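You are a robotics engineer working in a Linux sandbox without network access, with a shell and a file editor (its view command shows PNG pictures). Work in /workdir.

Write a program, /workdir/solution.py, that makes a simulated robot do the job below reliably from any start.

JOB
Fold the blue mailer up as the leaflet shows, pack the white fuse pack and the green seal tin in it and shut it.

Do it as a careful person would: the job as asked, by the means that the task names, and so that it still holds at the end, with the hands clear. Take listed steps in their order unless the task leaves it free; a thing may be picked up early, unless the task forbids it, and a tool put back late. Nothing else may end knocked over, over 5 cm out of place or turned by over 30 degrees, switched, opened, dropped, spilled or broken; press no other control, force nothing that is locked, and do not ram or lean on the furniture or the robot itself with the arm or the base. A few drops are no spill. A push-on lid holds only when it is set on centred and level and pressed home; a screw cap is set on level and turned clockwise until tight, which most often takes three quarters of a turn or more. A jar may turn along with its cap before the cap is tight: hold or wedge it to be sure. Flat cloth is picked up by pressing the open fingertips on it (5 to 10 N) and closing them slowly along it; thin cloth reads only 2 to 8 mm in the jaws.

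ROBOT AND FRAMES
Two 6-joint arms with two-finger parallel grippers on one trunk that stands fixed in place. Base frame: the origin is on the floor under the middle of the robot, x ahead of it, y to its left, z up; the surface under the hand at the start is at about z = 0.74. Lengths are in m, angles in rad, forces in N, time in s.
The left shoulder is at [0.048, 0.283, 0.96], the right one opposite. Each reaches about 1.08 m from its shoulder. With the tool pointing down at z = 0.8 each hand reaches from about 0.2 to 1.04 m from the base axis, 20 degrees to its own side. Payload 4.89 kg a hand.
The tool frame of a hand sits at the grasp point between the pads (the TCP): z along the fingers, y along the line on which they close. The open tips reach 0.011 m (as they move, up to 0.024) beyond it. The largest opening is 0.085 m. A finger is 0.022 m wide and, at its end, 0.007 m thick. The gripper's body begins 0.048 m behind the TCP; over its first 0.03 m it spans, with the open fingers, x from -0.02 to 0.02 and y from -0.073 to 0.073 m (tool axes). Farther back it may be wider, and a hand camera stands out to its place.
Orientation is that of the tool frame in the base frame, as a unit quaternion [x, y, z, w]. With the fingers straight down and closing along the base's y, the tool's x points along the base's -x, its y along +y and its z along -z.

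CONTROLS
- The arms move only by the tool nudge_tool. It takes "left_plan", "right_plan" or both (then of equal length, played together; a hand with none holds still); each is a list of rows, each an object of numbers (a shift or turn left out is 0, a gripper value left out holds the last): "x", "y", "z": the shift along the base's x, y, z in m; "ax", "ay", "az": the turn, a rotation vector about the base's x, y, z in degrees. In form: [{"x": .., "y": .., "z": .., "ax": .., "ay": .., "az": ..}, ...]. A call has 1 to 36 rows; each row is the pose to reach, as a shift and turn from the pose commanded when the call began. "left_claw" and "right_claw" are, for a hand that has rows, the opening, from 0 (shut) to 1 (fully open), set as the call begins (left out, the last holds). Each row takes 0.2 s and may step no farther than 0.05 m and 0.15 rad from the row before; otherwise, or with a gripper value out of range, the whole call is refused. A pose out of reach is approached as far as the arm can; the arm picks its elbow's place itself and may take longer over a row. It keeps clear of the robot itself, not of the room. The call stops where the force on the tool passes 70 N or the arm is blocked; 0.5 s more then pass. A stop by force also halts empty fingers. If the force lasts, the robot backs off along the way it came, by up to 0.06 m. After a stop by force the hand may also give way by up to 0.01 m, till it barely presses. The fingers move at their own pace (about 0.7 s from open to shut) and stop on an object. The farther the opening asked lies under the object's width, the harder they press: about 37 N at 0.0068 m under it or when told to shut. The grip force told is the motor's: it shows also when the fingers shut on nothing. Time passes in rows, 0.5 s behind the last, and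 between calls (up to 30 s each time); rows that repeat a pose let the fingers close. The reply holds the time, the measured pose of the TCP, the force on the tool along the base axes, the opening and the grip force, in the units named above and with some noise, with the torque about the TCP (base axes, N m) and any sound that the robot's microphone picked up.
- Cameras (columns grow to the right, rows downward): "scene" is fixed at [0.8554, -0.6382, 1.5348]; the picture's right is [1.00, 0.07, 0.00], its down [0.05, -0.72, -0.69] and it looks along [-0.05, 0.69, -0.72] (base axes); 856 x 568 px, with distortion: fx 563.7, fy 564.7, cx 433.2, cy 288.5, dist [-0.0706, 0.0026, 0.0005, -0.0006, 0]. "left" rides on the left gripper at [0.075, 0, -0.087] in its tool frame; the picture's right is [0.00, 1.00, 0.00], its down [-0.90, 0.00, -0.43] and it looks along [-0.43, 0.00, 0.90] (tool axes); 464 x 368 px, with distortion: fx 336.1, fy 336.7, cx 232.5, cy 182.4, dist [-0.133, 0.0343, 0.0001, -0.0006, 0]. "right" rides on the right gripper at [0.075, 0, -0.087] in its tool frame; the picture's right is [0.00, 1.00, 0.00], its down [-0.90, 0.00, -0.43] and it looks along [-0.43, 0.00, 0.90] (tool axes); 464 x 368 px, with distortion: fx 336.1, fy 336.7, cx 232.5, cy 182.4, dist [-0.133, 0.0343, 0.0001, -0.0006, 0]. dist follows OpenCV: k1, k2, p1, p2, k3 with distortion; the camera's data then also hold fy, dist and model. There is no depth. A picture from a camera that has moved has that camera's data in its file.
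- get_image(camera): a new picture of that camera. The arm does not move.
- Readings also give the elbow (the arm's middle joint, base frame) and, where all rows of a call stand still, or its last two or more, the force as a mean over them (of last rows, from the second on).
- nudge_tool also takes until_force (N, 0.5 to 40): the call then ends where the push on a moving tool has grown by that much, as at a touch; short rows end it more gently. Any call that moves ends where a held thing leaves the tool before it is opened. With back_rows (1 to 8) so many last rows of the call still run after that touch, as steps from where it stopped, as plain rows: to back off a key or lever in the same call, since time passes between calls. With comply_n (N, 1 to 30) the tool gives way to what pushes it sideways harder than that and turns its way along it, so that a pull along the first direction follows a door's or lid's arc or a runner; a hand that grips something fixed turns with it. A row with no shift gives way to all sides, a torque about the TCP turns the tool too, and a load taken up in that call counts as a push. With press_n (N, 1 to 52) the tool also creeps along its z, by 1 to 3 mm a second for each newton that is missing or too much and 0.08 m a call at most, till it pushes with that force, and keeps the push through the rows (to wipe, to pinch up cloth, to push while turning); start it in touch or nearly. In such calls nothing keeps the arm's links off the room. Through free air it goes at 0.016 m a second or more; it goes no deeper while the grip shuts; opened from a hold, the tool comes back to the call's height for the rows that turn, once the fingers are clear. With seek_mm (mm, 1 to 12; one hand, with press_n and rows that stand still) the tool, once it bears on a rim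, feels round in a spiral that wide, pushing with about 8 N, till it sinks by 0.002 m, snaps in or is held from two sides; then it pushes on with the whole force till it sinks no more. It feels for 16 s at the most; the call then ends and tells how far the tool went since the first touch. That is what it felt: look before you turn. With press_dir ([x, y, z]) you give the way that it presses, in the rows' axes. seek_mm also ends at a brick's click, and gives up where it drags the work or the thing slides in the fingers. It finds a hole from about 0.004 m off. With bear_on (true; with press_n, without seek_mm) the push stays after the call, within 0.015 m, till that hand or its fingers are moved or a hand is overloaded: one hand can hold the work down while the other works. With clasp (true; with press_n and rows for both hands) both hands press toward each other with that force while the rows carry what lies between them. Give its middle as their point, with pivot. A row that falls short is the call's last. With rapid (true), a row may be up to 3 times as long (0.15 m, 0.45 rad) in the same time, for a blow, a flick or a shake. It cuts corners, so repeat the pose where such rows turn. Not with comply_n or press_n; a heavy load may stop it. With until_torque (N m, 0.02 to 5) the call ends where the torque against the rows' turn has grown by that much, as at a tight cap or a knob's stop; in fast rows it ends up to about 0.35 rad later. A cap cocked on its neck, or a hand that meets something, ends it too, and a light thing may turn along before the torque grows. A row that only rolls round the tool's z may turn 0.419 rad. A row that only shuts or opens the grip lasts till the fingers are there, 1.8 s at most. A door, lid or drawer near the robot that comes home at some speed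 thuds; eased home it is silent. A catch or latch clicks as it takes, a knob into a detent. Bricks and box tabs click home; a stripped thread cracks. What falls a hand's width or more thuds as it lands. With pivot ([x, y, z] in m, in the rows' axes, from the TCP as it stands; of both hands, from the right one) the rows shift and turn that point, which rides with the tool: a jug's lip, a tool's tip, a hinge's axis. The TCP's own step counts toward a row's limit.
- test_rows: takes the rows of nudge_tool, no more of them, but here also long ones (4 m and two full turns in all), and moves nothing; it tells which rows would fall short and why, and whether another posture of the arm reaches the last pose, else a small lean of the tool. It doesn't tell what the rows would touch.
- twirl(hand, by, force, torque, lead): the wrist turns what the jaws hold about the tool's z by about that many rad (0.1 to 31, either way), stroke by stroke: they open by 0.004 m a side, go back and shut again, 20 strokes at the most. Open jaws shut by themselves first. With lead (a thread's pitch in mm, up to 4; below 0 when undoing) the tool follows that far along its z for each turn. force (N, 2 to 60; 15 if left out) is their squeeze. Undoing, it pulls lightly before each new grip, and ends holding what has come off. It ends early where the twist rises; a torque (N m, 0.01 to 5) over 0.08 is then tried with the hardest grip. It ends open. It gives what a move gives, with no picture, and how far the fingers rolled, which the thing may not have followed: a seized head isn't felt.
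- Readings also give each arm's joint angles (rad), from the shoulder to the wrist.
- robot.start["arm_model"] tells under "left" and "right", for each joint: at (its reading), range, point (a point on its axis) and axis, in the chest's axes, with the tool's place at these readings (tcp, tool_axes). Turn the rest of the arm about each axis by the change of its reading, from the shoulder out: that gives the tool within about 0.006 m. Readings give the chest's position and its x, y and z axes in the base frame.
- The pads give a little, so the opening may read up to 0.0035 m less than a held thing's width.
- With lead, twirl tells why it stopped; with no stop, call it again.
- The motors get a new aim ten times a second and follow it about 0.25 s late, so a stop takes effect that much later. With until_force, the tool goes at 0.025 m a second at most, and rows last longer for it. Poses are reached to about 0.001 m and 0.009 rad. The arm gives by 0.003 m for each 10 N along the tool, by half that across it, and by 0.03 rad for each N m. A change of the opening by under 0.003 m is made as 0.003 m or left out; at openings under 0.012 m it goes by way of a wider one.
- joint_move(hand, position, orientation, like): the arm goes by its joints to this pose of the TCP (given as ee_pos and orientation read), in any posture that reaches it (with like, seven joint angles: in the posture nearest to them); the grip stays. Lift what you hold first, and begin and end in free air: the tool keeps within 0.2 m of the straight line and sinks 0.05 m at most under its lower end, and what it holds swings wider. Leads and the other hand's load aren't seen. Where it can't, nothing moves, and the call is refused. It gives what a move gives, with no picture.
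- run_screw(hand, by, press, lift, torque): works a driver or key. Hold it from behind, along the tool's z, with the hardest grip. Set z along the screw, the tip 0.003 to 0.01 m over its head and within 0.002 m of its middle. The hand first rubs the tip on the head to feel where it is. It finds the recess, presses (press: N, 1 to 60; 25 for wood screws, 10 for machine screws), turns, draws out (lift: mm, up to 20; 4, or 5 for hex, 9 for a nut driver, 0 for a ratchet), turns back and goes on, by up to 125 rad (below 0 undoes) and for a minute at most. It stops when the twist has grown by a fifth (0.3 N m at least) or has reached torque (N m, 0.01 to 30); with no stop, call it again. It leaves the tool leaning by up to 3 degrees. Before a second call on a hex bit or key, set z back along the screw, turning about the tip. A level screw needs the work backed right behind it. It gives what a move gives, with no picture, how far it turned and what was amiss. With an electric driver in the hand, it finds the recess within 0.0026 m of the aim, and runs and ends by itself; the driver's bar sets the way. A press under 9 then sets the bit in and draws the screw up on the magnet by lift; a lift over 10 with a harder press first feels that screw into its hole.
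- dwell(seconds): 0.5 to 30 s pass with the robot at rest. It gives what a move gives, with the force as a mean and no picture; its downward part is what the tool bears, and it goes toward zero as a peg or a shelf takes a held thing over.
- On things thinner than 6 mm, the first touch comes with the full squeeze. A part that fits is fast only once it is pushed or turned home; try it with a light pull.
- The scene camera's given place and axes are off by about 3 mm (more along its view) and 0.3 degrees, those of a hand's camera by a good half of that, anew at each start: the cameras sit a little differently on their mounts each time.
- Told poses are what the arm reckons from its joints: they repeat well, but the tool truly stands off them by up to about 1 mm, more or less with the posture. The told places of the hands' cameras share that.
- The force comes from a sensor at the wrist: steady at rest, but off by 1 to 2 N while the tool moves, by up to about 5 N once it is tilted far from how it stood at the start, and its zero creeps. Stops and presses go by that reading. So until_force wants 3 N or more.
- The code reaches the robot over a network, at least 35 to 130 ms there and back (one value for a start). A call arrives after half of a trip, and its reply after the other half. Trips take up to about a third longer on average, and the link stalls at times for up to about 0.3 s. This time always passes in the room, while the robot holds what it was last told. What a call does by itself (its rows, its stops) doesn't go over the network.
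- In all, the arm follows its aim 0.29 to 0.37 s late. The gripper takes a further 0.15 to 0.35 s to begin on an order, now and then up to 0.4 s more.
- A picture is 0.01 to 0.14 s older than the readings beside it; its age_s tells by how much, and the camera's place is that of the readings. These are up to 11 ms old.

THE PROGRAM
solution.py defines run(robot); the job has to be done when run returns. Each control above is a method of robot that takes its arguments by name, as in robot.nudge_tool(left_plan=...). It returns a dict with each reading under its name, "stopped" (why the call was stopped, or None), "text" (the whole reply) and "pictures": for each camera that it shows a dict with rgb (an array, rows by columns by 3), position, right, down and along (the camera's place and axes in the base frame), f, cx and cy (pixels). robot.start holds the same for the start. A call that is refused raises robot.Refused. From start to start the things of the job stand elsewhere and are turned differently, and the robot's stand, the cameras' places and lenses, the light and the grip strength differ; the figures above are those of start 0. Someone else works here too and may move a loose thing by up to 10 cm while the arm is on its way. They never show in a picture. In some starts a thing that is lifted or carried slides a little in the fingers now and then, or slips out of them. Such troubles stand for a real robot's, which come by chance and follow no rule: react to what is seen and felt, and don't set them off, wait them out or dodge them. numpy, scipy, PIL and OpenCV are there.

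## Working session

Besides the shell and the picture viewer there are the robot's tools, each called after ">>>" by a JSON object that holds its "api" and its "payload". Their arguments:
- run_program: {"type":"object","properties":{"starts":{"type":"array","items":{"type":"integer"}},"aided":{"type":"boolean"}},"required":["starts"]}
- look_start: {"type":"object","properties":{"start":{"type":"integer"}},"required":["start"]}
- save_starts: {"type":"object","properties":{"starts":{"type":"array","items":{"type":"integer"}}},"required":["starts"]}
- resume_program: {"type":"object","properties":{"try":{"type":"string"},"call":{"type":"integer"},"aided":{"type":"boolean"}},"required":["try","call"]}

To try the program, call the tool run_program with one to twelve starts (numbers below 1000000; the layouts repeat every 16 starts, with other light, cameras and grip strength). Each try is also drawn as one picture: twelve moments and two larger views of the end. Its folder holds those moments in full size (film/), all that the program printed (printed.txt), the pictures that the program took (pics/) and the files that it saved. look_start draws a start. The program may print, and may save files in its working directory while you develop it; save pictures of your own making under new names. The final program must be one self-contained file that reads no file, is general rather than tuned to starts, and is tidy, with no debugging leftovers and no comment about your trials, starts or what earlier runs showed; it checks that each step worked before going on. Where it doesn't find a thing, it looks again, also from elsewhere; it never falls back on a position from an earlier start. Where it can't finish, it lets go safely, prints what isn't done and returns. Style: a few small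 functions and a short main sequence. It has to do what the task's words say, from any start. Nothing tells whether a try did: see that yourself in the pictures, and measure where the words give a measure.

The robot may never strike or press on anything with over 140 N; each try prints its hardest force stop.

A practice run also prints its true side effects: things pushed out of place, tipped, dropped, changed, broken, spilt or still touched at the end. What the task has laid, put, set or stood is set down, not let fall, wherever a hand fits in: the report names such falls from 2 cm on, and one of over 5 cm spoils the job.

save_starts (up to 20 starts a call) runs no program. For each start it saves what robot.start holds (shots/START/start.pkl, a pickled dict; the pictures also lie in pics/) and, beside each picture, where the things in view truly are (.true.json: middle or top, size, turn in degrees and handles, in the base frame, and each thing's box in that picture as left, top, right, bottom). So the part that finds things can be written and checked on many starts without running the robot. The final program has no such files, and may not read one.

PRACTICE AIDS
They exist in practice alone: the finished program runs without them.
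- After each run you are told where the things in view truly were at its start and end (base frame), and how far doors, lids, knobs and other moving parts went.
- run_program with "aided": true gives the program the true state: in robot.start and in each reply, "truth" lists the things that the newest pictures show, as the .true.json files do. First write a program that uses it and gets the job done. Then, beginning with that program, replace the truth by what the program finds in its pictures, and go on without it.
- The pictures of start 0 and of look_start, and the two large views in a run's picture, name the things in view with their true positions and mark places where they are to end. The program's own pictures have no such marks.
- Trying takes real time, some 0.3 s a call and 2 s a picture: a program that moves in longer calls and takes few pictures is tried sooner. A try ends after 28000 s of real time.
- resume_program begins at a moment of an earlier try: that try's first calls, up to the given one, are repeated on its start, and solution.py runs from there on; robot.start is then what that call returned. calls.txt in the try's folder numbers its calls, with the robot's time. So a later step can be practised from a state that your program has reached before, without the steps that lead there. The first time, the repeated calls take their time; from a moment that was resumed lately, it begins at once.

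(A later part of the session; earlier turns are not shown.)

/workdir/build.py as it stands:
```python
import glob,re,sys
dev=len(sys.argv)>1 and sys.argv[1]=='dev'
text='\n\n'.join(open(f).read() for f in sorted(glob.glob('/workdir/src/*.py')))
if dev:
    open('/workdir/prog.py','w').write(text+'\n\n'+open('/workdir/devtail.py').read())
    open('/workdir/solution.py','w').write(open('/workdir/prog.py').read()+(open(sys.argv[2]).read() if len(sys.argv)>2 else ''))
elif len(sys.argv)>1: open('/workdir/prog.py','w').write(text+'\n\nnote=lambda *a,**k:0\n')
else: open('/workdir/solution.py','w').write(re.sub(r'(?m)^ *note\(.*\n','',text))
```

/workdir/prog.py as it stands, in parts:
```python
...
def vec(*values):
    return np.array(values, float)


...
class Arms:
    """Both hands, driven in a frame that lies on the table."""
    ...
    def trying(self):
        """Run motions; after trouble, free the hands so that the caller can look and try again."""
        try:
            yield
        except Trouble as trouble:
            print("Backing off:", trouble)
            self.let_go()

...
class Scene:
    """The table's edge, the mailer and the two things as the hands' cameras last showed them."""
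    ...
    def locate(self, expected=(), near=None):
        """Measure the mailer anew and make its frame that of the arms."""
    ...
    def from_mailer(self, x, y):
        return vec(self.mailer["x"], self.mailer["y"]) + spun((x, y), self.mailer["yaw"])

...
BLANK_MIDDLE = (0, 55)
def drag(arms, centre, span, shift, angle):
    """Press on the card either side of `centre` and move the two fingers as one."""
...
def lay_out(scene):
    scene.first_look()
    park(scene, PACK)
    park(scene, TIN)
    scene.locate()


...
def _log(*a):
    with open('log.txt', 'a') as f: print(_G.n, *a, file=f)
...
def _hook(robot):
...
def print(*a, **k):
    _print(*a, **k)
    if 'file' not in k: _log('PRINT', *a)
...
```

```bash
cd /workdir; cat devtail.py
```

```text
# ================================================================ DEV ONLY
import pickle as _pk
np.set_printoptions(precision=1, suppress=True, linewidth=200)
_SH = {'front wall': 'F', 'back wall': 'B', 'lid': 'lid', 'tuck flap': 'tuck'}
for _s in HANDS:
    for _a, _b in (('front ear', 'fe'), ('back ear', 'be'), ('outer wall', 'o'), ('wall top', 't'), ('inner wall', 'i'), ('lid wing', 'w')):
        _SH[_s + ' ' + _a] = _s[0].upper() + _b
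class _G: n = 0; T = {}; seen = {}; arms = None; last = {}; quiet = False
def _log(*a):
    with open('log.txt', 'a') as f: print(_G.n, *a, file=f)
def _dump(name, o):
    with open(name, 'ab') as f: _pk.dump(o, f)
def note(text=None, stop=None, reply=None, scene=None, state=None, agreement=None, expected=(), edges=None, thing=None, step=None):
    F = lambda r: ' '.join(f"{h[0]}{np.round(r[h + '_contact_force']).astype(int)}w{1000 * r[h + '_grip_width']:.0f}" for h in HANDS)
    if reply is not None:
        _G.last = reply
        if stop and 'as much as' not in stop: _log('   STOP', stop[:110], F(reply), [v for k, v in reply.items() if 'out of reach' in k])
        if reply.get('heard'): _log('   HEARD', reply['heard'])
    if text: _log('  ', text, F(_G.last))
    if state is not None:
        m = _G.seen.get('blue mailer'); t = vec(m['centre'][0] * 1000, m['centre'][1] * 1000, m['yaw']) if m else None
        ta = {n[12:]: v['now'] for n, v in _G.seen.items() if 'now' in v}; p = vec(*(state[k] for k in POSE))
        _log('LOC', p, 'err', wrap(p - t) if m else None, f'ag {agreement:.2f}', ' '.join(f"{_SH[k]}={state[k]:.0f}" + (f"({ta[k]:.0f})" if k in ta else '') for k in expected),
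             '' if edges is None else f'edges {vec(*edges)} mounts {scene.mounts.ravel()}', f"tilt {m['tilt']}" if m and m['tilt'] > 2 else '', f"t={_G.last.get('clock')}")
        _G.seen = {}
        _dump('states.pk', (_G.n, scene.mounts, scene.edge, state, {k.name: v for k, v in scene.things.items()}, scene.arms.clicks))
    if thing is not None:
        t = next((v for k, v in _G.T.items() if k.endswith(thing.name)), None); p = scene.things[thing]
        _log('   saw', thing.name, p, 'err', None if not t else (p[:2] - 1000 * vec(*t['centre'][:2]), round(t['centre'][2] * 1000 - 740), t['tilt']))
    if step is not None:
        _log('STEP', step, STEPS[step][0])
        _dump('states.pk', (_G.n, scene.mounts, scene.edge, scene.mailer, {k.name: v for k, v in scene.things.items()}, scene.arms.clicks))
def _hook(robot):
    def wrapped(name, f):
        def g(**k):
            _G.n += 1; o = f(**k)
            if name == 'get_image':
                tr = o.get('truth', []); tr = {t['name']: t for t in (tr if isinstance(tr, list) else tr['things'])}
                _G.T.update(tr); _G.seen.update(tr); c = k['camera']
                if c in o['pictures']: _dump('data.pk', dict(n=_G.n, cam=c, pic=o['pictures'][c], truth=tr, known=dict(_G.T), width=1000 * _G.last.get(c + '_grip_width', .085)))
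            else: _G.last = o
            return o
        return g
    for name in ('nudge_tool', 'dwell', 'get_image'): setattr(robot, name, wrapped(name, getattr(robot, name)))
_print = print
def print(*a, **k):
    _print(*a, **k)
    if 'file' not in k: _log('PRINT', *a)
def _resume(robot, run_dir, call):
    """Scene as it was at that call of that try."""
    _hook(robot); _G.n = call; robot.start = robot.dwell(seconds=0.5); scene = Scene(Arms(robot))
    with open(f'/workdir/runs/{run_dir}/states.pk', 'rb') as f:
        while f.peek(1):
            s = _pk.load(f)
            if s[0] <= call: _, scene.mounts, scene.edge, scene.mailer, th, scene.arms.clicks = s
    scene.things = {t: th[t.name] for t in (PACK, TIN) if t.name in th}; scene.use_mailer_frame()
    return scene
_run = run
def run(robot):
    _hook(robot); _run(robot)
```

```bash
cd /workdir; grep -E "LOC|STOP|PRINT" runs/048_start26/log.txt | grep -v "left the tool" | cut -c1-170 | head -20; sed -n 25,60p runs/048_start26/calls.txt | cut -c1-160; cat snip.py; echo; grep -E "LOC|STOP|PRINT" runs/052_start26/log.txt | grep -v "left the tool" | cut -c1-150 | head -70
```

```text
9 LOC [ 772.9  -47.1 -142. ] err [ 0.9 -0.1 -0. ] ag 0.96  edges [580.2 580.6] mounts [ 0.5  0.6  1.3 -0.  -0.1 -0.1  0.3  0.9 -1.1  0.  -0.  -0.1]  t=7.1
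38 LOC [ 772.6  -47.2 -142. ] err [ 0.6 -0.2 -0. ] ag 0.99    t=53.3
44    STOP stopped in row 6 (right hand): the force on the tool passed its limit at 70 N (the readings are from after the l[0 1 5]w0 r[ 0 -1  1]w0 []
44 PRINT Backing off: stopped in row 6 (right hand): the force on the tool passed its limit at 70 N (the readings are from after the stop); the commanded pose is now the 
53 LOC [ 765.5  -30.6 -141.8] err [ 0.5 -0.6  0.2] ag 0.99    t=78.6
59    STOP stopped in row 8 (right hand): the force on the tool passed its limit at 70 N (the readings are from after the l[-2  1  4]w0 r[ 0 -1  1]w0 []
59 PRINT Backing off: stopped in row 8 (right hand): the force on the tool passed its limit at 70 N (the readings are from after the stop); the commanded pose is now the 
68 LOC [ 748.4    1.9 -141.9] err [ 0.4 -0.1  0.1] ag 0.99    t=104.3
78 LOC [ 721.7   40.6 -142.9] err [ 0.7 -0.4  0.1] ag 0.99    t=118.9
89 LOC [681.3  -9.  -76.8] err [1.3 0.  0.2] ag 0.99    t=137.6
99 LOC [694.5   0.8 -92.2] err [ 0.5 -0.2 -0.2] ag 0.99    t=152.1
109 LOC [610.9   0.  -90. ] err [ 0.9  0.  -0. ] ag 0.99    t=167.5
127 LOC [611.    0.7 -90.1] err [ 2.   0.7 -0.1] ag 0.97 B=89   t=220.7
142 LOC [613.7  -0.3 -88.4] err [ 1.7  0.7 -0.4] ag 0.96 F=89 B=88 Lfe=-24(-21) Rfe=-30(-21)   t=268.3
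165 LOC [613.7  -0.1 -88.7] err [ 1.7  0.9 -0.7] ag 0.97 Rfe=88(91) Rbe=93(93) F=84 B=82   t=325.6
188 LOC [613.6   0.1 -88.4] err [ 0.6  1.1 -0.4] ag 0.97 Lfe=89(92) Lbe=95(93) F=84 B=81   t=382.6
209 LOC [613.5  -0.7 -88.2] err [ 0.5  0.3 -0.2] ag 0.97 F=90 B=88   t=422.0
219 LOC [609.1  -0.4 -90.7] err [1.1 0.6 0.3] ag 0.97    t=435.8
249 LOC [609.8  -0.5 -91.3] err [ 1.8 -0.5 -0.3] ag 0.97 Lo=91(90) Lt=82(91) Li=82(88) F=89 B=88   t=489.2
278 LOC [611.8  -0.7 -90.5] err [1.8 0.3 0.5] ag 0.97 Ro=91(90) Rt=81(91) Ri=83(89) F=88 B=90   t=545.6
25 36.2 s nudge_tool
26 36.2 s get_image
27 39.1 s nudge_tool
28 41.2 s nudge_tool
29 42.4 s nudge_tool
30 44.9 s nudge_tool
31 46.2 s nudge_tool
32 48.4 s nudge_tool
33 49.7 s nudge_tool
34 50.8 s nudge_tool
35 50.9 s get_image
36 53.3 s nudge_tool
37 53.4 s get_image
38 53.5 s get_image
39 57.3 s nudge_tool
40 58.5 s nudge_tool
41 59.8 s nudge_tool
42 60.7 s nudge_tool
43 61.7 s nudge_tool
44 63.3 s nudge_tool
45 65.3 s nudge_tool
46 67.2 s nudge_tool
47 70.0 s nudge_tool
48 71.8 s nudge_tool
49 73.7 s nudge_tool
50 76.5 s nudge_tool
51 78.6 s nudge_tool
52 78.6 s get_image
53 78.7 s get_image
54 82.9 s nudge_tool
55 84.1 s nudge_tool
56 85.4 s nudge_tool
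57 86.4 s nudge_tool
58 87.3 s nudge_tool
59 89.3 s nudge_tool
60 91.1 s nudge_tool

def run(robot):
    scene = _resume(robot, '041_start22', 34); arms = scene.arms
    move = arms.move
    def spy(paths, speed=200, **k):
        if speed != 50: return move(paths, speed=speed, **k)
        rows = arms.rows(paths, 10, 40)
        for i in range(0, 45):
            done, stop = arms.play(rows[i:i + 1], {}, {}); r = arms.reply
            p, q = arms.measured('right')
            _log(i, np.round(r['right_contact_force']), np.round(100 * vec(*r['right_moment'])), f"w {1000 * r['right_grip_width']:.1f} f {r['right_finger_force']} lag", p - rows[i]['right'][0])
            if stop: break
        raise Stuck('end')
    arms.move = spy
    with suppress(Stuck): place_mailer(scene, 6)

50 LOC [ 734.3   72.7 -141.7] err [ 1.3 -0.3  0.3] ag 0.99    t=70.0
61 LOC [ 703.5   13.4 -142. ] err [ 1.5 -0.6  0. ] ag 0.99    t=86.1
72 LOC [ 696.4   12.7 -111.9] err [ 1.4 -0.3  0.1] ag 0.99    t=103.5
83 LOC [ 728.3  -54.7 -111.6] err [1.3 0.3 0.4] ag 0.99    t=119.9
94 LOC [ 708.4   55.3 -111.3] err [ 1.4  0.3 -0.3] ag 0.99    t=137.0
104 LOC [ 697.1    6.5 -110.5] err [ 1.1 -0.5  0.5] ag 0.99    t=151.8
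115 LOC [699.1   5.4 -82.8] err [1.1 0.4 0.2] ag 0.99    t=169.3
126 LOC [727.3  61.4 -82.3] err [ 1.3  0.4 -0.3] ag 0.99    t=185.1
137 LOC [700.5   3.  -82.6] err [1.5 0.  0.4] ag 0.99    t=201.0
148 LOC [704.3  -0.2 -51.4] err [ 1.3 -0.2  0.6] ag 0.98    t=218.2
158 LOC [729.5 -70.7 -51.4] err [ 1.5  0.3 -0.4] ag 0.98    t=233.6
169 LOC [710.   42.9 -50.4] err [1.  0.9 0.6] ag 0.98    t=251.1
180 LOC [699.7  -6.4 -50.5] err [0.7 0.6 0.5] ag 0.99    t=266.5
191 LOC [701.2  -8.6 -21.5] err [1.2 0.4 0.5] ag 0.99    t=282.9
202 LOC [737.   50.7 -22.2] err [ 1.   0.7 -0.2] ag 0.98    t=298.1
213 LOC [709.4  -6.6 -22.1] err [ 1.4  0.4 -0.1] ag 0.98    t=313.5
223 LOC [707.7  -8.2  -2.4] err [ 0.7  0.8 -0.4] ag 0.99    t=328.9
234 LOC [738.9 -73.4  -2.7] err [0.9 0.6 0.3] ag 0.99    t=344.9
245 LOC [716.9  43.7  -2.6] err [0.9 0.7 0.4] ag 0.99    t=361.5
256 LOC [712.3  -6.7  -3.1] err [ 1.3  0.3 -0.1] ag 0.99    t=376.4
267 LOC [710.5  -8.   17.5] err [0.5 0.  0.5] ag 0.99    t=392.6
278 LOC [744.5  51.   17.3] err [0.5 1.  0.3] ag 0.99    t=407.9
288 LOC [720.   -6.7  16.7] err [ 1.   0.3 -0.3] ag 0.99    t=422.2
294    STOP stopped in row 6 (right hand): the force on the tool passed its limit at 70 N (the readings are from after the l[-2  1  6]w0 r[1 0 2]w0 []
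294 PRINT Backing off: stopped in row 6 (right hand): the force on the tool passed its limit at 70 N (the readings are from after the stop); the comma
303 LOC [720.5  -7.8  24.3] err [0.5 0.2 0.3] ag 0.99    t=447.0
313 LOC [748.4 -77.6  23.6] err [ 0.4  0.4 -0.4] ag 0.99    t=461.4
323 LOC [718.9  49.6  24.9] err [ 0.9  0.6 -0.1] ag 0.99    t=477.1
333 LOC [719.3  -6.8  24.2] err [0.3 0.2 0.2] ag 0.99    t=491.3
343 LOC [717.3 -27.9 -21.9] err [1.3 1.1 0.1] ag 0.99    t=508.9
353 LOC [738.8  48.4 -22.3] err [ 0.8  0.4 -0.3] ag 0.98    t=523.7
363 LOC [709.8  -7.  -22.1] err [ 1.8  0.  -0.1] ag 0.99    t=538.4
374 LOC [690.1  -7.9 -83.9] err [1.1 0.1 0.1] ag 0.99    t=557.0
385 LOC [727.5 -68.6 -84.5] err [1.5 0.4 0.5] ag 0.99    t=572.1
395 LOC [705.9  51.7 -82.4] err [ 0.9 -0.3  0.6] ag 0.99    t=588.0
405 LOC [698.    3.1 -82.9] err [1.  0.1 0.1] ag 0.99    t=602.0
415 LOC [ 702.3    1.  -143.8] err [1.3 0.  0.2] ag 0.99    t=619.5
420    STOP stopped in row 4 (right hand): the force on the tool passed its limit at 70 N (the readings are from after the l[1 1 3]w0 r[0 1 3]w0 []
420 PRINT Backing off: stopped in row 4 (right hand): the force on the tool passed its limit at 70 N (the readings are from after the stop); the comma
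429 LOC [ 704.7    4.9 -143.9] err [ 1.7 -0.1  0.1] ag 0.99    t=642.7
439 LOC [ 702.    10.8 -143.8] err [ 1.  -0.2  0.2] ag 0.99    t=655.8
449 LOC [ 704.8    7.7 -187.2] err [ 0.8 -0.3 -0.2] ag 0.99    t=673.2
459 LOC [ 742.   -49.3 -187.4] err [ 1.  -0.3 -0.4] ag 0.99    t=687.4
470 LOC [ 722.2   64.9 -186.9] err [ 1.2 -0.1  0.1] ag 0.99    t=703.9
480 LOC [ 714.2   19.2 -187.3] err [ 1.2 -0.8 -0.3] ag 0.99    t=717.8
485    STOP stopped in row 8 (left hand): the force on the tool passed its limit at 70 N (the readings are from after the  l[1 1 4]w0 r[0 0 3]w0 []
485 PRINT Backing off: stopped in row 8 (left hand): the force on the tool passed its limit at 70 N (the readings are from after the stop); the comman
494 LOC [ 716.9   12.2 -197.6] err [ 0.9 -0.8  0.4] ag 0.99    t=742.5
505 LOC [ 745.5   75.8 -197.2] err [ 1.5 -0.2 -0.2] ag 0.99    t=758.0
516 LOC [ 717.3   18.6 -197.8] err [ 0.3 -0.4  0.2] ag 0.99    t=773.1
527 LOC [ 713.1   -4.3 -261.9] err [ 0.1 -0.3  0.1] ag 0.99    t=791.6
```

```bash
cd /workdir
cat > snip.py <<'EOF'

def run(robot):
    _hook(robot); scene = Scene(Arms(robot)); arms = scene.arms
    lay_out(scene)
    move = arms.move
    rng = np.random.default_rng(int(scene.mailer['x'] * 10))
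    mode = {'speed': 50}
    def spy(paths, speed=200, **k):
        return move(paths, speed=mode['speed'] if speed == 50 else speed, **k)
    arms.move = spy
    for i in range(56):
        mode['speed'] = (50, 25)[(i // 2) % 2]
        centre = scene.from_mailer(*BLANK_MIDDLE)
        goal = vec(scene.edge + 170 + rng.uniform(-15, 15), 55 * (-1) ** i)
        angle = rng.uniform(20, 50) if i % 7 == 6 else 0
        _log('STROKE', i, mode['speed'], goal - centre, angle)
        with arms.trying():
            drag(arms, centre, 100, (goal - centre) / 0.92, angle / 0.65)
        scene.locate(near=goal)
EOF
python3 build.py dev snip.py && python3 -c "import solution"
```

```text
(no output)
```

>>> {"api": "run_program", "payload": {"starts": [6,10,1,14], "aided": true}}

```text
start 6: the program ran to its end; ended at 989 s after 619 calls; force stops 3, the hardest at 70 N; side effects: none; picture: runs/054_start6/film.png
truly, at the start (base frame, m): blue mailer middle [0.814, -0.127, 0.741], turned 140.0 degrees; white fuse pack middle [0.825, 0.283, 0.749], turned 8.0 degrees; blue mailer inside top [0.811, -0.13, 0.743], turned 140.0 degrees; green seal tin middle [0.652, -0.491, 0.749], turned 42.0 degrees; blue mailer tuck flap middle [0.643, -0.329, 0.741], turned to -0.0 degrees (shut 90.0, open 0.0); blue mailer left lid wing middle [0.782, -0.336, 0.741], turned to 0.0 degrees (shut 90.0, open 0.0); blue mailer right inner wall middle [0.661, 0.002, 0.741], turned to 0.0 degrees (shut 90.0, open 0.0); blue mailer lid middle [0.698, -0.264, 0.741], turned to -0.0 degrees (shut 90.0, open 0.0); blue mailer right wall top middle [0.688, -0.02, 0.741], turned to 0.0 degrees (shut 90.0, open 0.0); blue mailer right front ear middle [0.778, 0.02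, 0.741], turned to -0.0 degrees (shut 90.0, open 0.0); blue mailer right outer wall middle [0.714, -0.043, 0.741], turned to -0.0 degrees (shut 90.0, open 0.0); blue mailer left back ear middle [0.849, -0.273, 0.741], turned to 0.0 degrees (shut 90.0, open 0.0); blue mailer back wall middle [0.755, -0.196, 0.741], turned to -0.0 degrees (shut 90.0, open 0.0); blue mailer right lid wing middle [0.613, -0.193, 0.741], turned to 0.0 degrees (shut 90.0, open 0.0); blue mailer right back ear middle [0.663, -0.117, 0.741], turned to 0.0 degrees (shut 90.0, open 0.0); blue mailer left outer wall middle [0.913, -0.21, 0.741], turned to -0.0 degrees (shut 90.0, open 0.0)
truly, at the end (base frame, m): blue mailer middle [0.708, -0.023, 0.742], turned -37.0 degrees; white fuse pack middle [0.709, 0.4, 0.749], turned 0.0 degrees; blue mailer inside top [0.711, -0.02, 0.743], turned -37.0 degrees; green seal tin middle [0.652, -0.491, 0.749], turned 42.0 degrees; blue mailer left back ear middle [0.665, 0.121, 0.742], turned to 0.6 degrees (shut 90.0, open 0.0); blue mailer left wall top middle [0.577, 0.076, 0.742], turned to 0.2 degrees (shut 90.0, open 0.0); blue mailer left outer wall middle [0.605, 0.055, 0.742], turned to 0.1 degrees (shut 90.0, open 0.0); blue mailer left lid wing middle [0.729, 0.187, 0.742], turned to 0.5 degrees (shut 90.0, open 0.0); blue mailer left inner wall middle [0.549, 0.096, 0.742], turned to 0.1 degrees (shut 90.0, open 0.0); blue mailer right front ear middle [0.752, -0.167, 0.742], turned to 0.4 degrees (shut 90.0, open 0.0); blue mailer back wall middle [0.763, 0.049, 0.742], turned to -0.0 degrees (shut 90.0, open 0.0); blue mailer front wall middle [0.654, -0.095, 0.742], turned to 0.5 degrees (shut 90.0, open 0.0); blue mailer lid middle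 [0.816, 0.12, 0.742], turned to -0.0 degrees (shut 90.0, open 0.0); blue mailer left front ear middle [0.558, -0.022, 0.742], turned to 0.6 degrees (shut 90.0, open 0.0); blue mailer right outer wall middle [0.812, -0.102, 0.742], turned to 0.1 degrees (shut 90.0, open 0.0); blue mailer tuck flap middle [0.868, 0.188, 0.742], turned to 0.5 degrees (shut 90.0, open 0.0)
truly, parts that move: blue mailer tuck flap turns from 90 (shut) to 0 (open) degrees: -0 at the start, -0 to 0.7 on the way, 0.5 at the end; blue mailer left lid wing turns from 90 (shut) to 0 (open) degrees: 0 at the start, -0.1 to 1.4 on the way, 0.5 at the end; blue mailer right inner wall turns from 90 (shut) to 0 (open) degrees: 0 at the start, -0.1 to 0.1 on the way, 0 at the end; blue mailer lid turns from 90 (shut) to 0 (open) degrees: -0 at the start, -0 to 0.1 on the way, -0 at the end; blue mailer right wall top turns from 90 (shut) to 0 (open) degrees: 0 at the start, -0.1 to 1 on the way, 0.3 at the end; blue mailer right front ear turns from 90 (shut) to 0 (open) degrees: -0 at the start, -0 to 0.6 on the way, 0.4 at the end; blue mailer right outer wall turns from 90 (shut) to 0 (open) degrees: -0 at the start, -0 to 0.4 on the way, 0.1 at the end; blue mailer left back ear turns from 90 (shut) to 0 (open) degrees: 0 at the start, -0.1 to 1.3 on the way, 0.6 at the end
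Backing off: stopped in row 5 (right hand): the force on the tool passed its limit at 70 N (the readings are from after the stop); the commanded pose is now the measured one
Backing off: stopped in row 24 (left hand): the force on the tool passed its limit at 70 N (the readings are from after the stop); the commanded pose is now the measured one
Backing off: stopped in row 17 (right hand): the force on the tool passed its limit at 70 N (the readings are from after the stop); the commanded pose is now the measured one

start 10: the program ran to its end; ended at 1044 s after 642 calls; force stops 7, the hardest at 70 N; side effects: none; picture: runs/054_start10/film.png
truly, at the start (base frame, m): blue mailer middle [0.772, -0.047, 0.741], turned -142.0 degrees; white fuse pack middle [0.913, 0.344, 0.749], turned 168.0 degrees; blue mailer inside top [0.774, -0.05, 0.743], turned -142.0 degrees; green seal tin middle [0.653, -0.33, 0.749], turned -129.0 degrees; blue mailer right inner wall middle [0.614, -0.169, 0.741], turned to 0.0 degrees (shut 90.0, open 0.0); blue mailer right wall top middle [0.641, -0.148, 0.741], turned to -0.0 degrees (shut 90.0, open 0.0); blue mailer left front ear middle [0.812, 0.098, 0.741], turned to -0.0 degrees (shut 90.0, open 0.0); blue mailer right outer wall middle [0.669, -0.127, 0.741], turned to -0.0 degrees (shut 90.0, open 0.0); blue mailer right back ear middle [0.731, -0.192, 0.741], turned to 0.0 degrees (shut 90.0, open 0.0); blue mailer right front ear middle [0.621, -0.051, 0.741], turned to -0.0 degrees (shut 90.0, open 0.0); blue mailer front wall middle [0.716, 0.024, 0.741], turned to 0.0 degrees (shut 90.0, open 0.0); blue mailer right lid wing middle [0.795, -0.257, 0.741], turned to 0.0 degrees (shut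 90.0, open 0.0); blue mailer left outer wall middle [0.874, 0.033, 0.741], turned to -0.0 degrees (shut 90.0, open 0.0); blue mailer left wall top middle [0.902, 0.055, 0.741], turned to 0.0 degrees (shut 90.0, open 0.0); blue mailer left inner wall middle [0.929, 0.076, 0.741], turned to 0.0 degrees (shut 90.0, open 0.0); blue mailer back wall middle [0.827, -0.118, 0.741], turned to -0.0 degrees (shut 90.0, open 0.0)
truly, at the end (base frame, m): blue mailer middle [0.782, 0.073, 0.741], turned 134.0 degrees; white fuse pack middle [0.71, 0.401, 0.749], turned 180.0 degrees; blue mailer inside top [0.779, 0.07, 0.743], turned 134.0 degrees; green seal tin middle [0.829, -0.42, 0.749], turned -129.0 degrees; blue mailer right outer wall middle [0.692, 0.167, 0.742], turned to 0.0 degrees (shut 90.0, open 0.0); blue mailer right back ear middle [0.634, 0.099, 0.742], turned to 0.7 degrees (shut 90.0, open 0.0); blue mailer right wall top middle [0.668, 0.192, 0.742], turned to 0.4 degrees (shut 90.0, open 0.0); blue mailer right inner wall middle [0.644, 0.217, 0.742], turned to 0.1 degrees (shut 90.0, open 0.0); blue mailer right front ear middle [0.762, 0.222, 0.742], turned to 0.5 degrees (shut 90.0, open 0.0); blue mailer right lid wing middle [0.575, 0.028, 0.742], turned to 1.0 degrees (shut 90.0, open 0.0); blue mailer left lid wing middle [0.728, -0.131, 0.742], turned to 1.2 degrees (shut 90.0, open 0.0); blue mailer back wall middle [0.716, 0.01, 0.742], turned to 0.0 degrees (shut 90.0, open 0.0); blue mailer tuck flap middle [0.591, -0.11, 0.742], turned to 0.7 degrees (shut 90.0, open 0.0); blue mailer front wall middle [0.847, 0.136, 0.742], turned to 0.2 degrees (shut 90.0, open 0.0); blue mailer lid middle [0.652, -0.051, 0.742], turned to -0.0 degrees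 (shut 90.0, open 0.0); blue mailer left back ear middle [0.801, -0.076, 0.742], turned to 0.6 degrees (shut 90.0, open 0.0)
truly, parts that move: blue mailer right inner wall turns from 90 (shut) to 0 (open) degrees: 0 at the start, -0.2 to 0.1 on the way, 0.1 at the end; blue mailer right wall top turns from 90 (shut) to 0 (open) degrees: -0 at the start, -0.1 to 1 on the way, 0.4 at the end; blue mailer left front ear turns from 90 (shut) to 0 (open) degrees: -0 at the start, -0 to 0.6 on the way, 0.3 at the end; blue mailer right outer wall turns from 90 (shut) to 0 (open) degrees: -0 at the start, -0 to 0.3 on the way, 0 at the end; blue mailer right back ear turns from 90 (shut) to 0 (open) degrees: 0 at the start, -0.1 to 1.4 on the way, 0.7 at the end; blue mailer right front ear turns from 90 (shut) to 0 (open) degrees: -0 at the start, -0 to 0.7 on the way, 0.5 at the end; blue mailer front wall turns from 90 (shut) to 0 (open) degrees: 0 at the start, 0 to 0.6 on the way, 0.2 at the end; blue mailer right lid wing turns from 90 (shut) to 0 (open) degrees: 0 at the start, 0 to 1.4 on the way, 1 at the end
Backing off: stopped in row 10 (right hand): the force on the tool passed its limit at 70 N (the readings are from after the stop); the commanded pose is now the measured one
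Backing off: stopped in row 9 (left hand): the force on the tool passed its limit at 70 N (the readings are from after the stop); the commanded pose is now the measured one
Backing off: stopped in row 4 (left hand): the force on the tool passed its limit at 70 N (the readings are from after the stop); the commanded pose is now the measured one
Backing off: stopped in row 3 (right hand): the force on the tool passed its limit at 70 N (the readings are from after the stop); the commanded pose is now the measured one
Backing off: stopped in row 4 (left hand): the force on the tool passed its limit at 70 N (the readings are from after the stop); the commanded pose is now the measured one
Backing off: stopped in row 15 (right hand): the force on the tool passed its limit at 70 N (the readings are from after the stop); the commanded pose is now the measured one
Backing off: stopped in row 10 (right hand): the force on the tool passed its limit at 70 N (the readings are from after the stop); the commanded pose is now the measured one

start 1: the program ran to its end; ended at 1014 s after 631 calls; force stops 1, the hardest at 70 N; side effects: none; picture: runs/054_start1/film.png
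truly, at the start (base frame, m): blue mailer middle [0.876, -0.017, 0.741], turned 71.0 degrees; white fuse pack middle [0.774, 0.336, 0.749], turned 82.0 degrees; blue mailer inside top [0.872, -0.016, 0.743], turned 71.0 degrees; green seal tin middle [0.655, -0.207, 0.749], turned 48.0 degrees; blue mailer right lid wing middle [0.74, 0.145, 0.741], turned to 0.0 degrees (shut 90.0, open 0.0); blue mailer left lid wing middle [0.67, -0.065, 0.741], turned to 0.0 degrees (shut 90.0, open 0.0); blue mailer right back ear middle [0.83, 0.126, 0.741], turned to 0.0 degrees (shut 90.0, open 0.0); blue mailer left back ear middle [0.753, -0.104, 0.741], turned to 0.0 degrees (shut 90.0, open 0.0); blue mailer tuck flap middle [0.625, 0.067, 0.741], turned to -0.0 degrees (shut 90.0, open 0.0); blue mailer left inner wall middle [0.812, -0.206, 0.741], turned to 0.0 degrees (shut 90.0, open 0.0); blue mailer lid middle [0.706, 0.04, 0.741], turned to -0.0 degrees (shut 90.0, open 0.0); blue mailer left wall top middle [0.823, -0.174, 0.741], turned to 0.0 degrees (shut 90.0, open 0.0); blue mailer right inner wall middle [0.939, 0.171, 0.741], turned to 0.0 degrees (shut 90.0, open 0.0); blue mailer left outer wall middle [0.834, -0.141, 0.741], turned to -0.0 degrees (shut 90.0, open 0.0); blue mailer right outer wall middle [0.917, 0.106, 0.741], turned to -0.0 degrees (shut 90.0, open 0.0); blue mailer back wall middle [0.79, 0.011, 0.741], turned to -0.0 degrees (shut 90.0, open 0.0)
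truly, at the end (base frame, m): blue mailer middle [0.764, -0.087, 0.742], turned 28.0 degrees; white fuse pack middle [0.71, 0.4, 0.749], turned 0.0 degrees; blue mailer inside top [0.762, -0.084, 0.743], turned 28.0 degrees; green seal tin middle [0.828, -0.399, 0.749], turned 47.0 degrees; blue mailer tuck flap middle [0.641, 0.147, 0.742], turned to 0.7 degrees (shut 90.0, open 0.0); blue mailer left front ear middle [0.698, -0.223, 0.742], turned to 0.6 degrees (shut 90.0, open 0.0); blue mailer lid middle [0.68, 0.071, 0.741], turned to 0.0 degrees (shut 90.0, open 0.0); blue mailer left inner wall middle [0.588, -0.18, 0.742], turned to -0.0 degrees (shut 90.0, open 0.0); blue mailer left wall top middle [0.618, -0.164, 0.742], turned to -0.0 degrees (shut 90.0, open 0.0); blue mailer left outer wall middle [0.649, -0.148, 0.742], turned to 0.0 degrees (shut 90.0, open 0.0); blue mailer left lid wing middle [0.582, 0.021, 0.742], turned to 1.2 degrees (shut 90.0, open 0.0); blue mailer right lid wing middle [0.778, 0.123, 0.742], turned to 1.1 degrees (shut 90.0, open 0.0); blue mailer back wall middle [0.722, -0.007, 0.742], turned to -0.0 degrees (shut 90.0, open 0.0); blue mailer front wall middle [0.806, -0.167, 0.742], turned to 0.0 degrees (shut 90.0, open 0.0); blue mailer left back ear middle [0.615, -0.065, 0.742], turned to 1.2 degrees (shut 90.0, open 0.0); blue mailer right back ear middle [0.83, 0.048, 0.742], turned to 0.7 degrees (shut 90.0, open 0.0)
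truly, parts that move: blue mailer right lid wing turns from 90 (shut) to 0 (open) degrees: 0 at the start, 0 to 1.4 on the way, 1.1 at the end; blue mailer left lid wing turns from 90 (shut) to 0 (open) degrees: 0 at the start, 0 to 1.3 on the way, 1.2 at the end; blue mailer right back ear turns from 90 (shut) to 0 (open) degrees: 0 at the start, -0.1 to 1.4 on the way, 0.7 at the end; blue mailer left back ear turns from 90 (shut) to 0 (open) degrees: 0 at the start, -0.1 to 1.4 on the way, 1.2 at the end; blue mailer tuck flap turns from 90 (shut) to 0 (open) degrees: -0 at the start, -0 to 0.7 on the way, 0.7 at the end; blue mailer left inner wall turns from 90 (shut) to 0 (open) degrees: 0 at the start, 0 to 0.1 on the way, -0 at the end; blue mailer lid turns from 90 (shut) to 0 (open) degrees: -0 at the start, -0 to 0.1 on the way, 0 at the end; blue mailer left wall top turns from 90 (shut) to 0 (open) degrees: 0 at the start, -0.1 to 1.1 on the way, -0 at the end
Backing off: stopped in row 17 (right hand): the force on the tool passed its limit at 70 N (the readings are from after the stop); the commanded pose is now the measured one

start 14: the program ran to its end; ended at 987 s after 616 calls; force stops 4, the hardest at 70 N; side effects: none; picture: runs/054_start14/film.png
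truly, at the start (base frame, m): blue mailer middle [0.791, -0.071, 0.741], turned 27.0 degrees; white fuse pack middle [0.986, 0.371, 0.749], turned -4.0 degrees; blue mailer inside top [0.789, -0.068, 0.743], turned 27.0 degrees; green seal tin middle [0.72, -0.294, 0.749], turned 106.0 degrees; blue mailer left front ear middle [0.724, -0.206, 0.741], turned to -0.0 degrees (shut 90.0, open 0.0); blue mailer left inner wall middle [0.614, -0.163, 0.741], turned to 0.0 degrees (shut 90.0, open 0.0); blue mailer left wall top middle [0.644, -0.147, 0.741], turned to -0.0 degrees (shut 90.0, open 0.0); blue mailer left outer wall middle [0.675, -0.131, 0.741], turned to -0.0 degrees (shut 90.0, open 0.0); blue mailer front wall middle [0.832, -0.152, 0.741], turned to 0.0 degrees (shut 90.0, open 0.0); blue mailer left back ear middle [0.642, -0.048, 0.741], turned to 0.0 degrees (shut 90.0, open 0.0); blue mailer back wall middle [0.749, 0.009, 0.741], turned to -0.0 degrees (shut 90.0, open 0.0); blue mailer right front ear middle [0.939, -0.095, 0.741], turned to -0.0 degrees (shut 90.0, open 0.0)
truly, at the end (base frame, m): blue mailer middle [0.73, -0.067, 0.742], turned -16.0 degrees; white fuse pack middle [0.986, 0.371, 0.749], turned -4.0 degrees; blue mailer inside top [0.731, -0.063, 0.743], turned -16.0 degrees; green seal tin middle [0.832, -0.4, 0.749], turned 106.0 degrees; blue mailer left lid wing middle [0.673, 0.137, 0.742], turned to 0.3 degrees (shut 90.0, open 0.0); blue mailer left back ear middle [0.638, 0.052, 0.742], turned to 1.2 degrees (shut 90.0, open 0.0); blue mailer front wall middle [0.706, -0.154, 0.742], turned to 0.6 degrees (shut 90.0, open 0.0); blue mailer lid middle [0.779, 0.106, 0.741], turned to 0.0 degrees (shut 90.0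, open 0.0); blue mailer left front ear middle [0.589, -0.119, 0.742], turned to 0.5 degrees (shut 90.0, open 0.0); blue mailer tuck flap middle [0.803, 0.188, 0.742], turned to 0.5 degrees (shut 90.0, open 0.0); blue mailer back wall middle [0.755, 0.021, 0.742], turned to -0.0 degrees (shut 90.0, open 0.0); blue mailer right front ear middle [0.823, -0.186, 0.742], turned to 0.5 degrees (shut 90.0, open 0.0); blue mailer left outer wall middle [0.605, -0.031, 0.742], turned to -0.0 degrees (shut 90.0, open 0.0); blue mailer left wall top middle [0.572, -0.022, 0.742], turned to -0.0 degrees (shut 90.0, open 0.0); blue mailer left inner wall middle [0.539, -0.012, 0.741], turned to -0.1 degrees (shut 90.0, open 0.0); blue mailer right lid wing middle [0.886, 0.076, 0.742], turned to 1.2 degrees (shut 90.0, open 0.0)
truly, parts that move: blue mailer left front ear turns from 90 (shut) to 0 (open) degrees: -0 at the start, -0 to 0.5 on the way, 0.5 at the end; blue mailer left inner wall turns from 90 (shut) to 0 (open) degrees: 0 at the start, -0.1 to 0.1 on the way, -0.1 at the end; blue mailer left wall top turns from 90 (shut) to 0 (open) degrees: -0 at the start, -0.1 to 0.8 on the way, -0 at the end; blue mailer left outer wall turns from 90 (shut) to 0 (open) degrees: -0 at the start, -0.1 to 0.2 on the way, -0 at the end; blue mailer front wall turns from 90 (shut) to 0 (open) degrees: 0 at the start, 0 to 0.9 on the way, 0.6 at the end; blue mailer left back ear turns from 90 (shut) to 0 (open) degrees: 0 at the start, -0.1 to 1.4 on the way, 1.2 at the end; blue mailer back wall turns from 90 (shut) to 0 (open) degrees: -0 at the start, -0.2 to 0.1 on the way, -0 at the end; blue mailer right front ear turns from 90 (shut) to 0 (open) degrees: -0 at the start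, -0 to 0.7 on the way, 0.5 at the end
Backing off: stopped in row 16 (right hand): the force on the tool passed its limit at 70 N (the readings are from after the stop); the commanded pose is now the measured one
Backing off: stopped in row 7 (right hand): the force on the tool passed its limit at 70 N (the readings are from after the stop); the commanded pose is now the measured one
Backing off: stopped in row 7 (right hand): the force on the tool passed its limit at 70 N (the readings are from after the stop); the commanded pose is now the measured one
Backing off: stopped in row 33 (right hand): the force on the tool passed its limit at 70 N (the readings are from after the stop); the commanded pose is now the measured one
```

```bash
cd /workdir; cat > stops.py <<'EOF'
import sys,re,glob
import numpy as np
from collections import Counter
tot=Counter(); bad=Counter()
for d in sorted(glob.glob('/workdir/runs/%s_start*'%sys.argv[1])):
    cur=None; loc=None
    for l in open(d+'/log.txt'):
        if ' LOC ' in l: loc=l.split('LOC')[1].split('err')[0]
        if 'STROKE' in l: cur=l.split('STROKE')[1].strip(); tot[cur.split()[1]]+=1
        if 'STOP' in l and 'limit' in l and cur:
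            bad[cur.split()[1]]+=1; print(d[-8:], l.split()[0], cur, re.search(r'row \d+ \(\w+',l).group(), loc)
print(tot,bad)
EOF
python3 stops.py 054
```

```text
4_start1 187 13 50 [   4.  -104.2] 35.61214782500813 row 17 (right  [782.2  88.4 135.5] 
_start10 55 1 50 [ 14.1 -94.4] 0 row 10 (right  [ 715.    82.9 -142.4] 
_start10 111 6 25 [ -3.9 103.1] 49.47732349283085 row 9 (left  [ 735.4   -1.  -148.9] 
_start10 217 16 50 [ 9.8 96.9] 0 row 4 (left  [711.3 -80.2 -46. ] 
_start10 231 17 50 [  2.3 -16.2] 0 row 3 (right  [711.  -76.8 -46.3] 
_start10 245 18 25 [ 3.4 97.7] 0 row 4 (left  [711.6 -80.8 -46.1] 
_start10 413 34 25 [-17.8  95. ] 23.97364510079348 row 15 (right  [781.4 -88.1  29.1] 
_start10 633 55 25 [  22.8 -102.3] 37.888316241762645 row 10 (right  [782.4  81.9 129. ] 
_start14 52 2 25 [12.2 94. ] 0 row 16 (right  [773.6 -87.6  27.9] 
_start14 405 36 50 [ -7.7 103.9] 0 row 7 (right  [730.7  -6.  218.7] 
_start14 429 38 25 [  3.8 108.1] 0 row 7 (right  [713.6  -9.2 217. ] 
_start14 607 55 25 [  21.9 -105.3] 37.75946672115825 row 33 (right  [707.7   9.1 318.5] 
4_start6 62 2 25 [-28.2  99.1] 0 row 5 (right  [ 801.1   -0.6 -217.7] 
4_start6 350 30 25 [ 18.6 103.2] 0 row 24 (left  [ 714.2   -4.8 -142.2] 
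4_start6 610 55 25 [  3.9 -99.6] 38.01226416914391 row 17 (right  [705.9   7.2 -47.1] 
Counter({'50': 112, '25': 112}) Counter({'25': 10, '50': 5})
```

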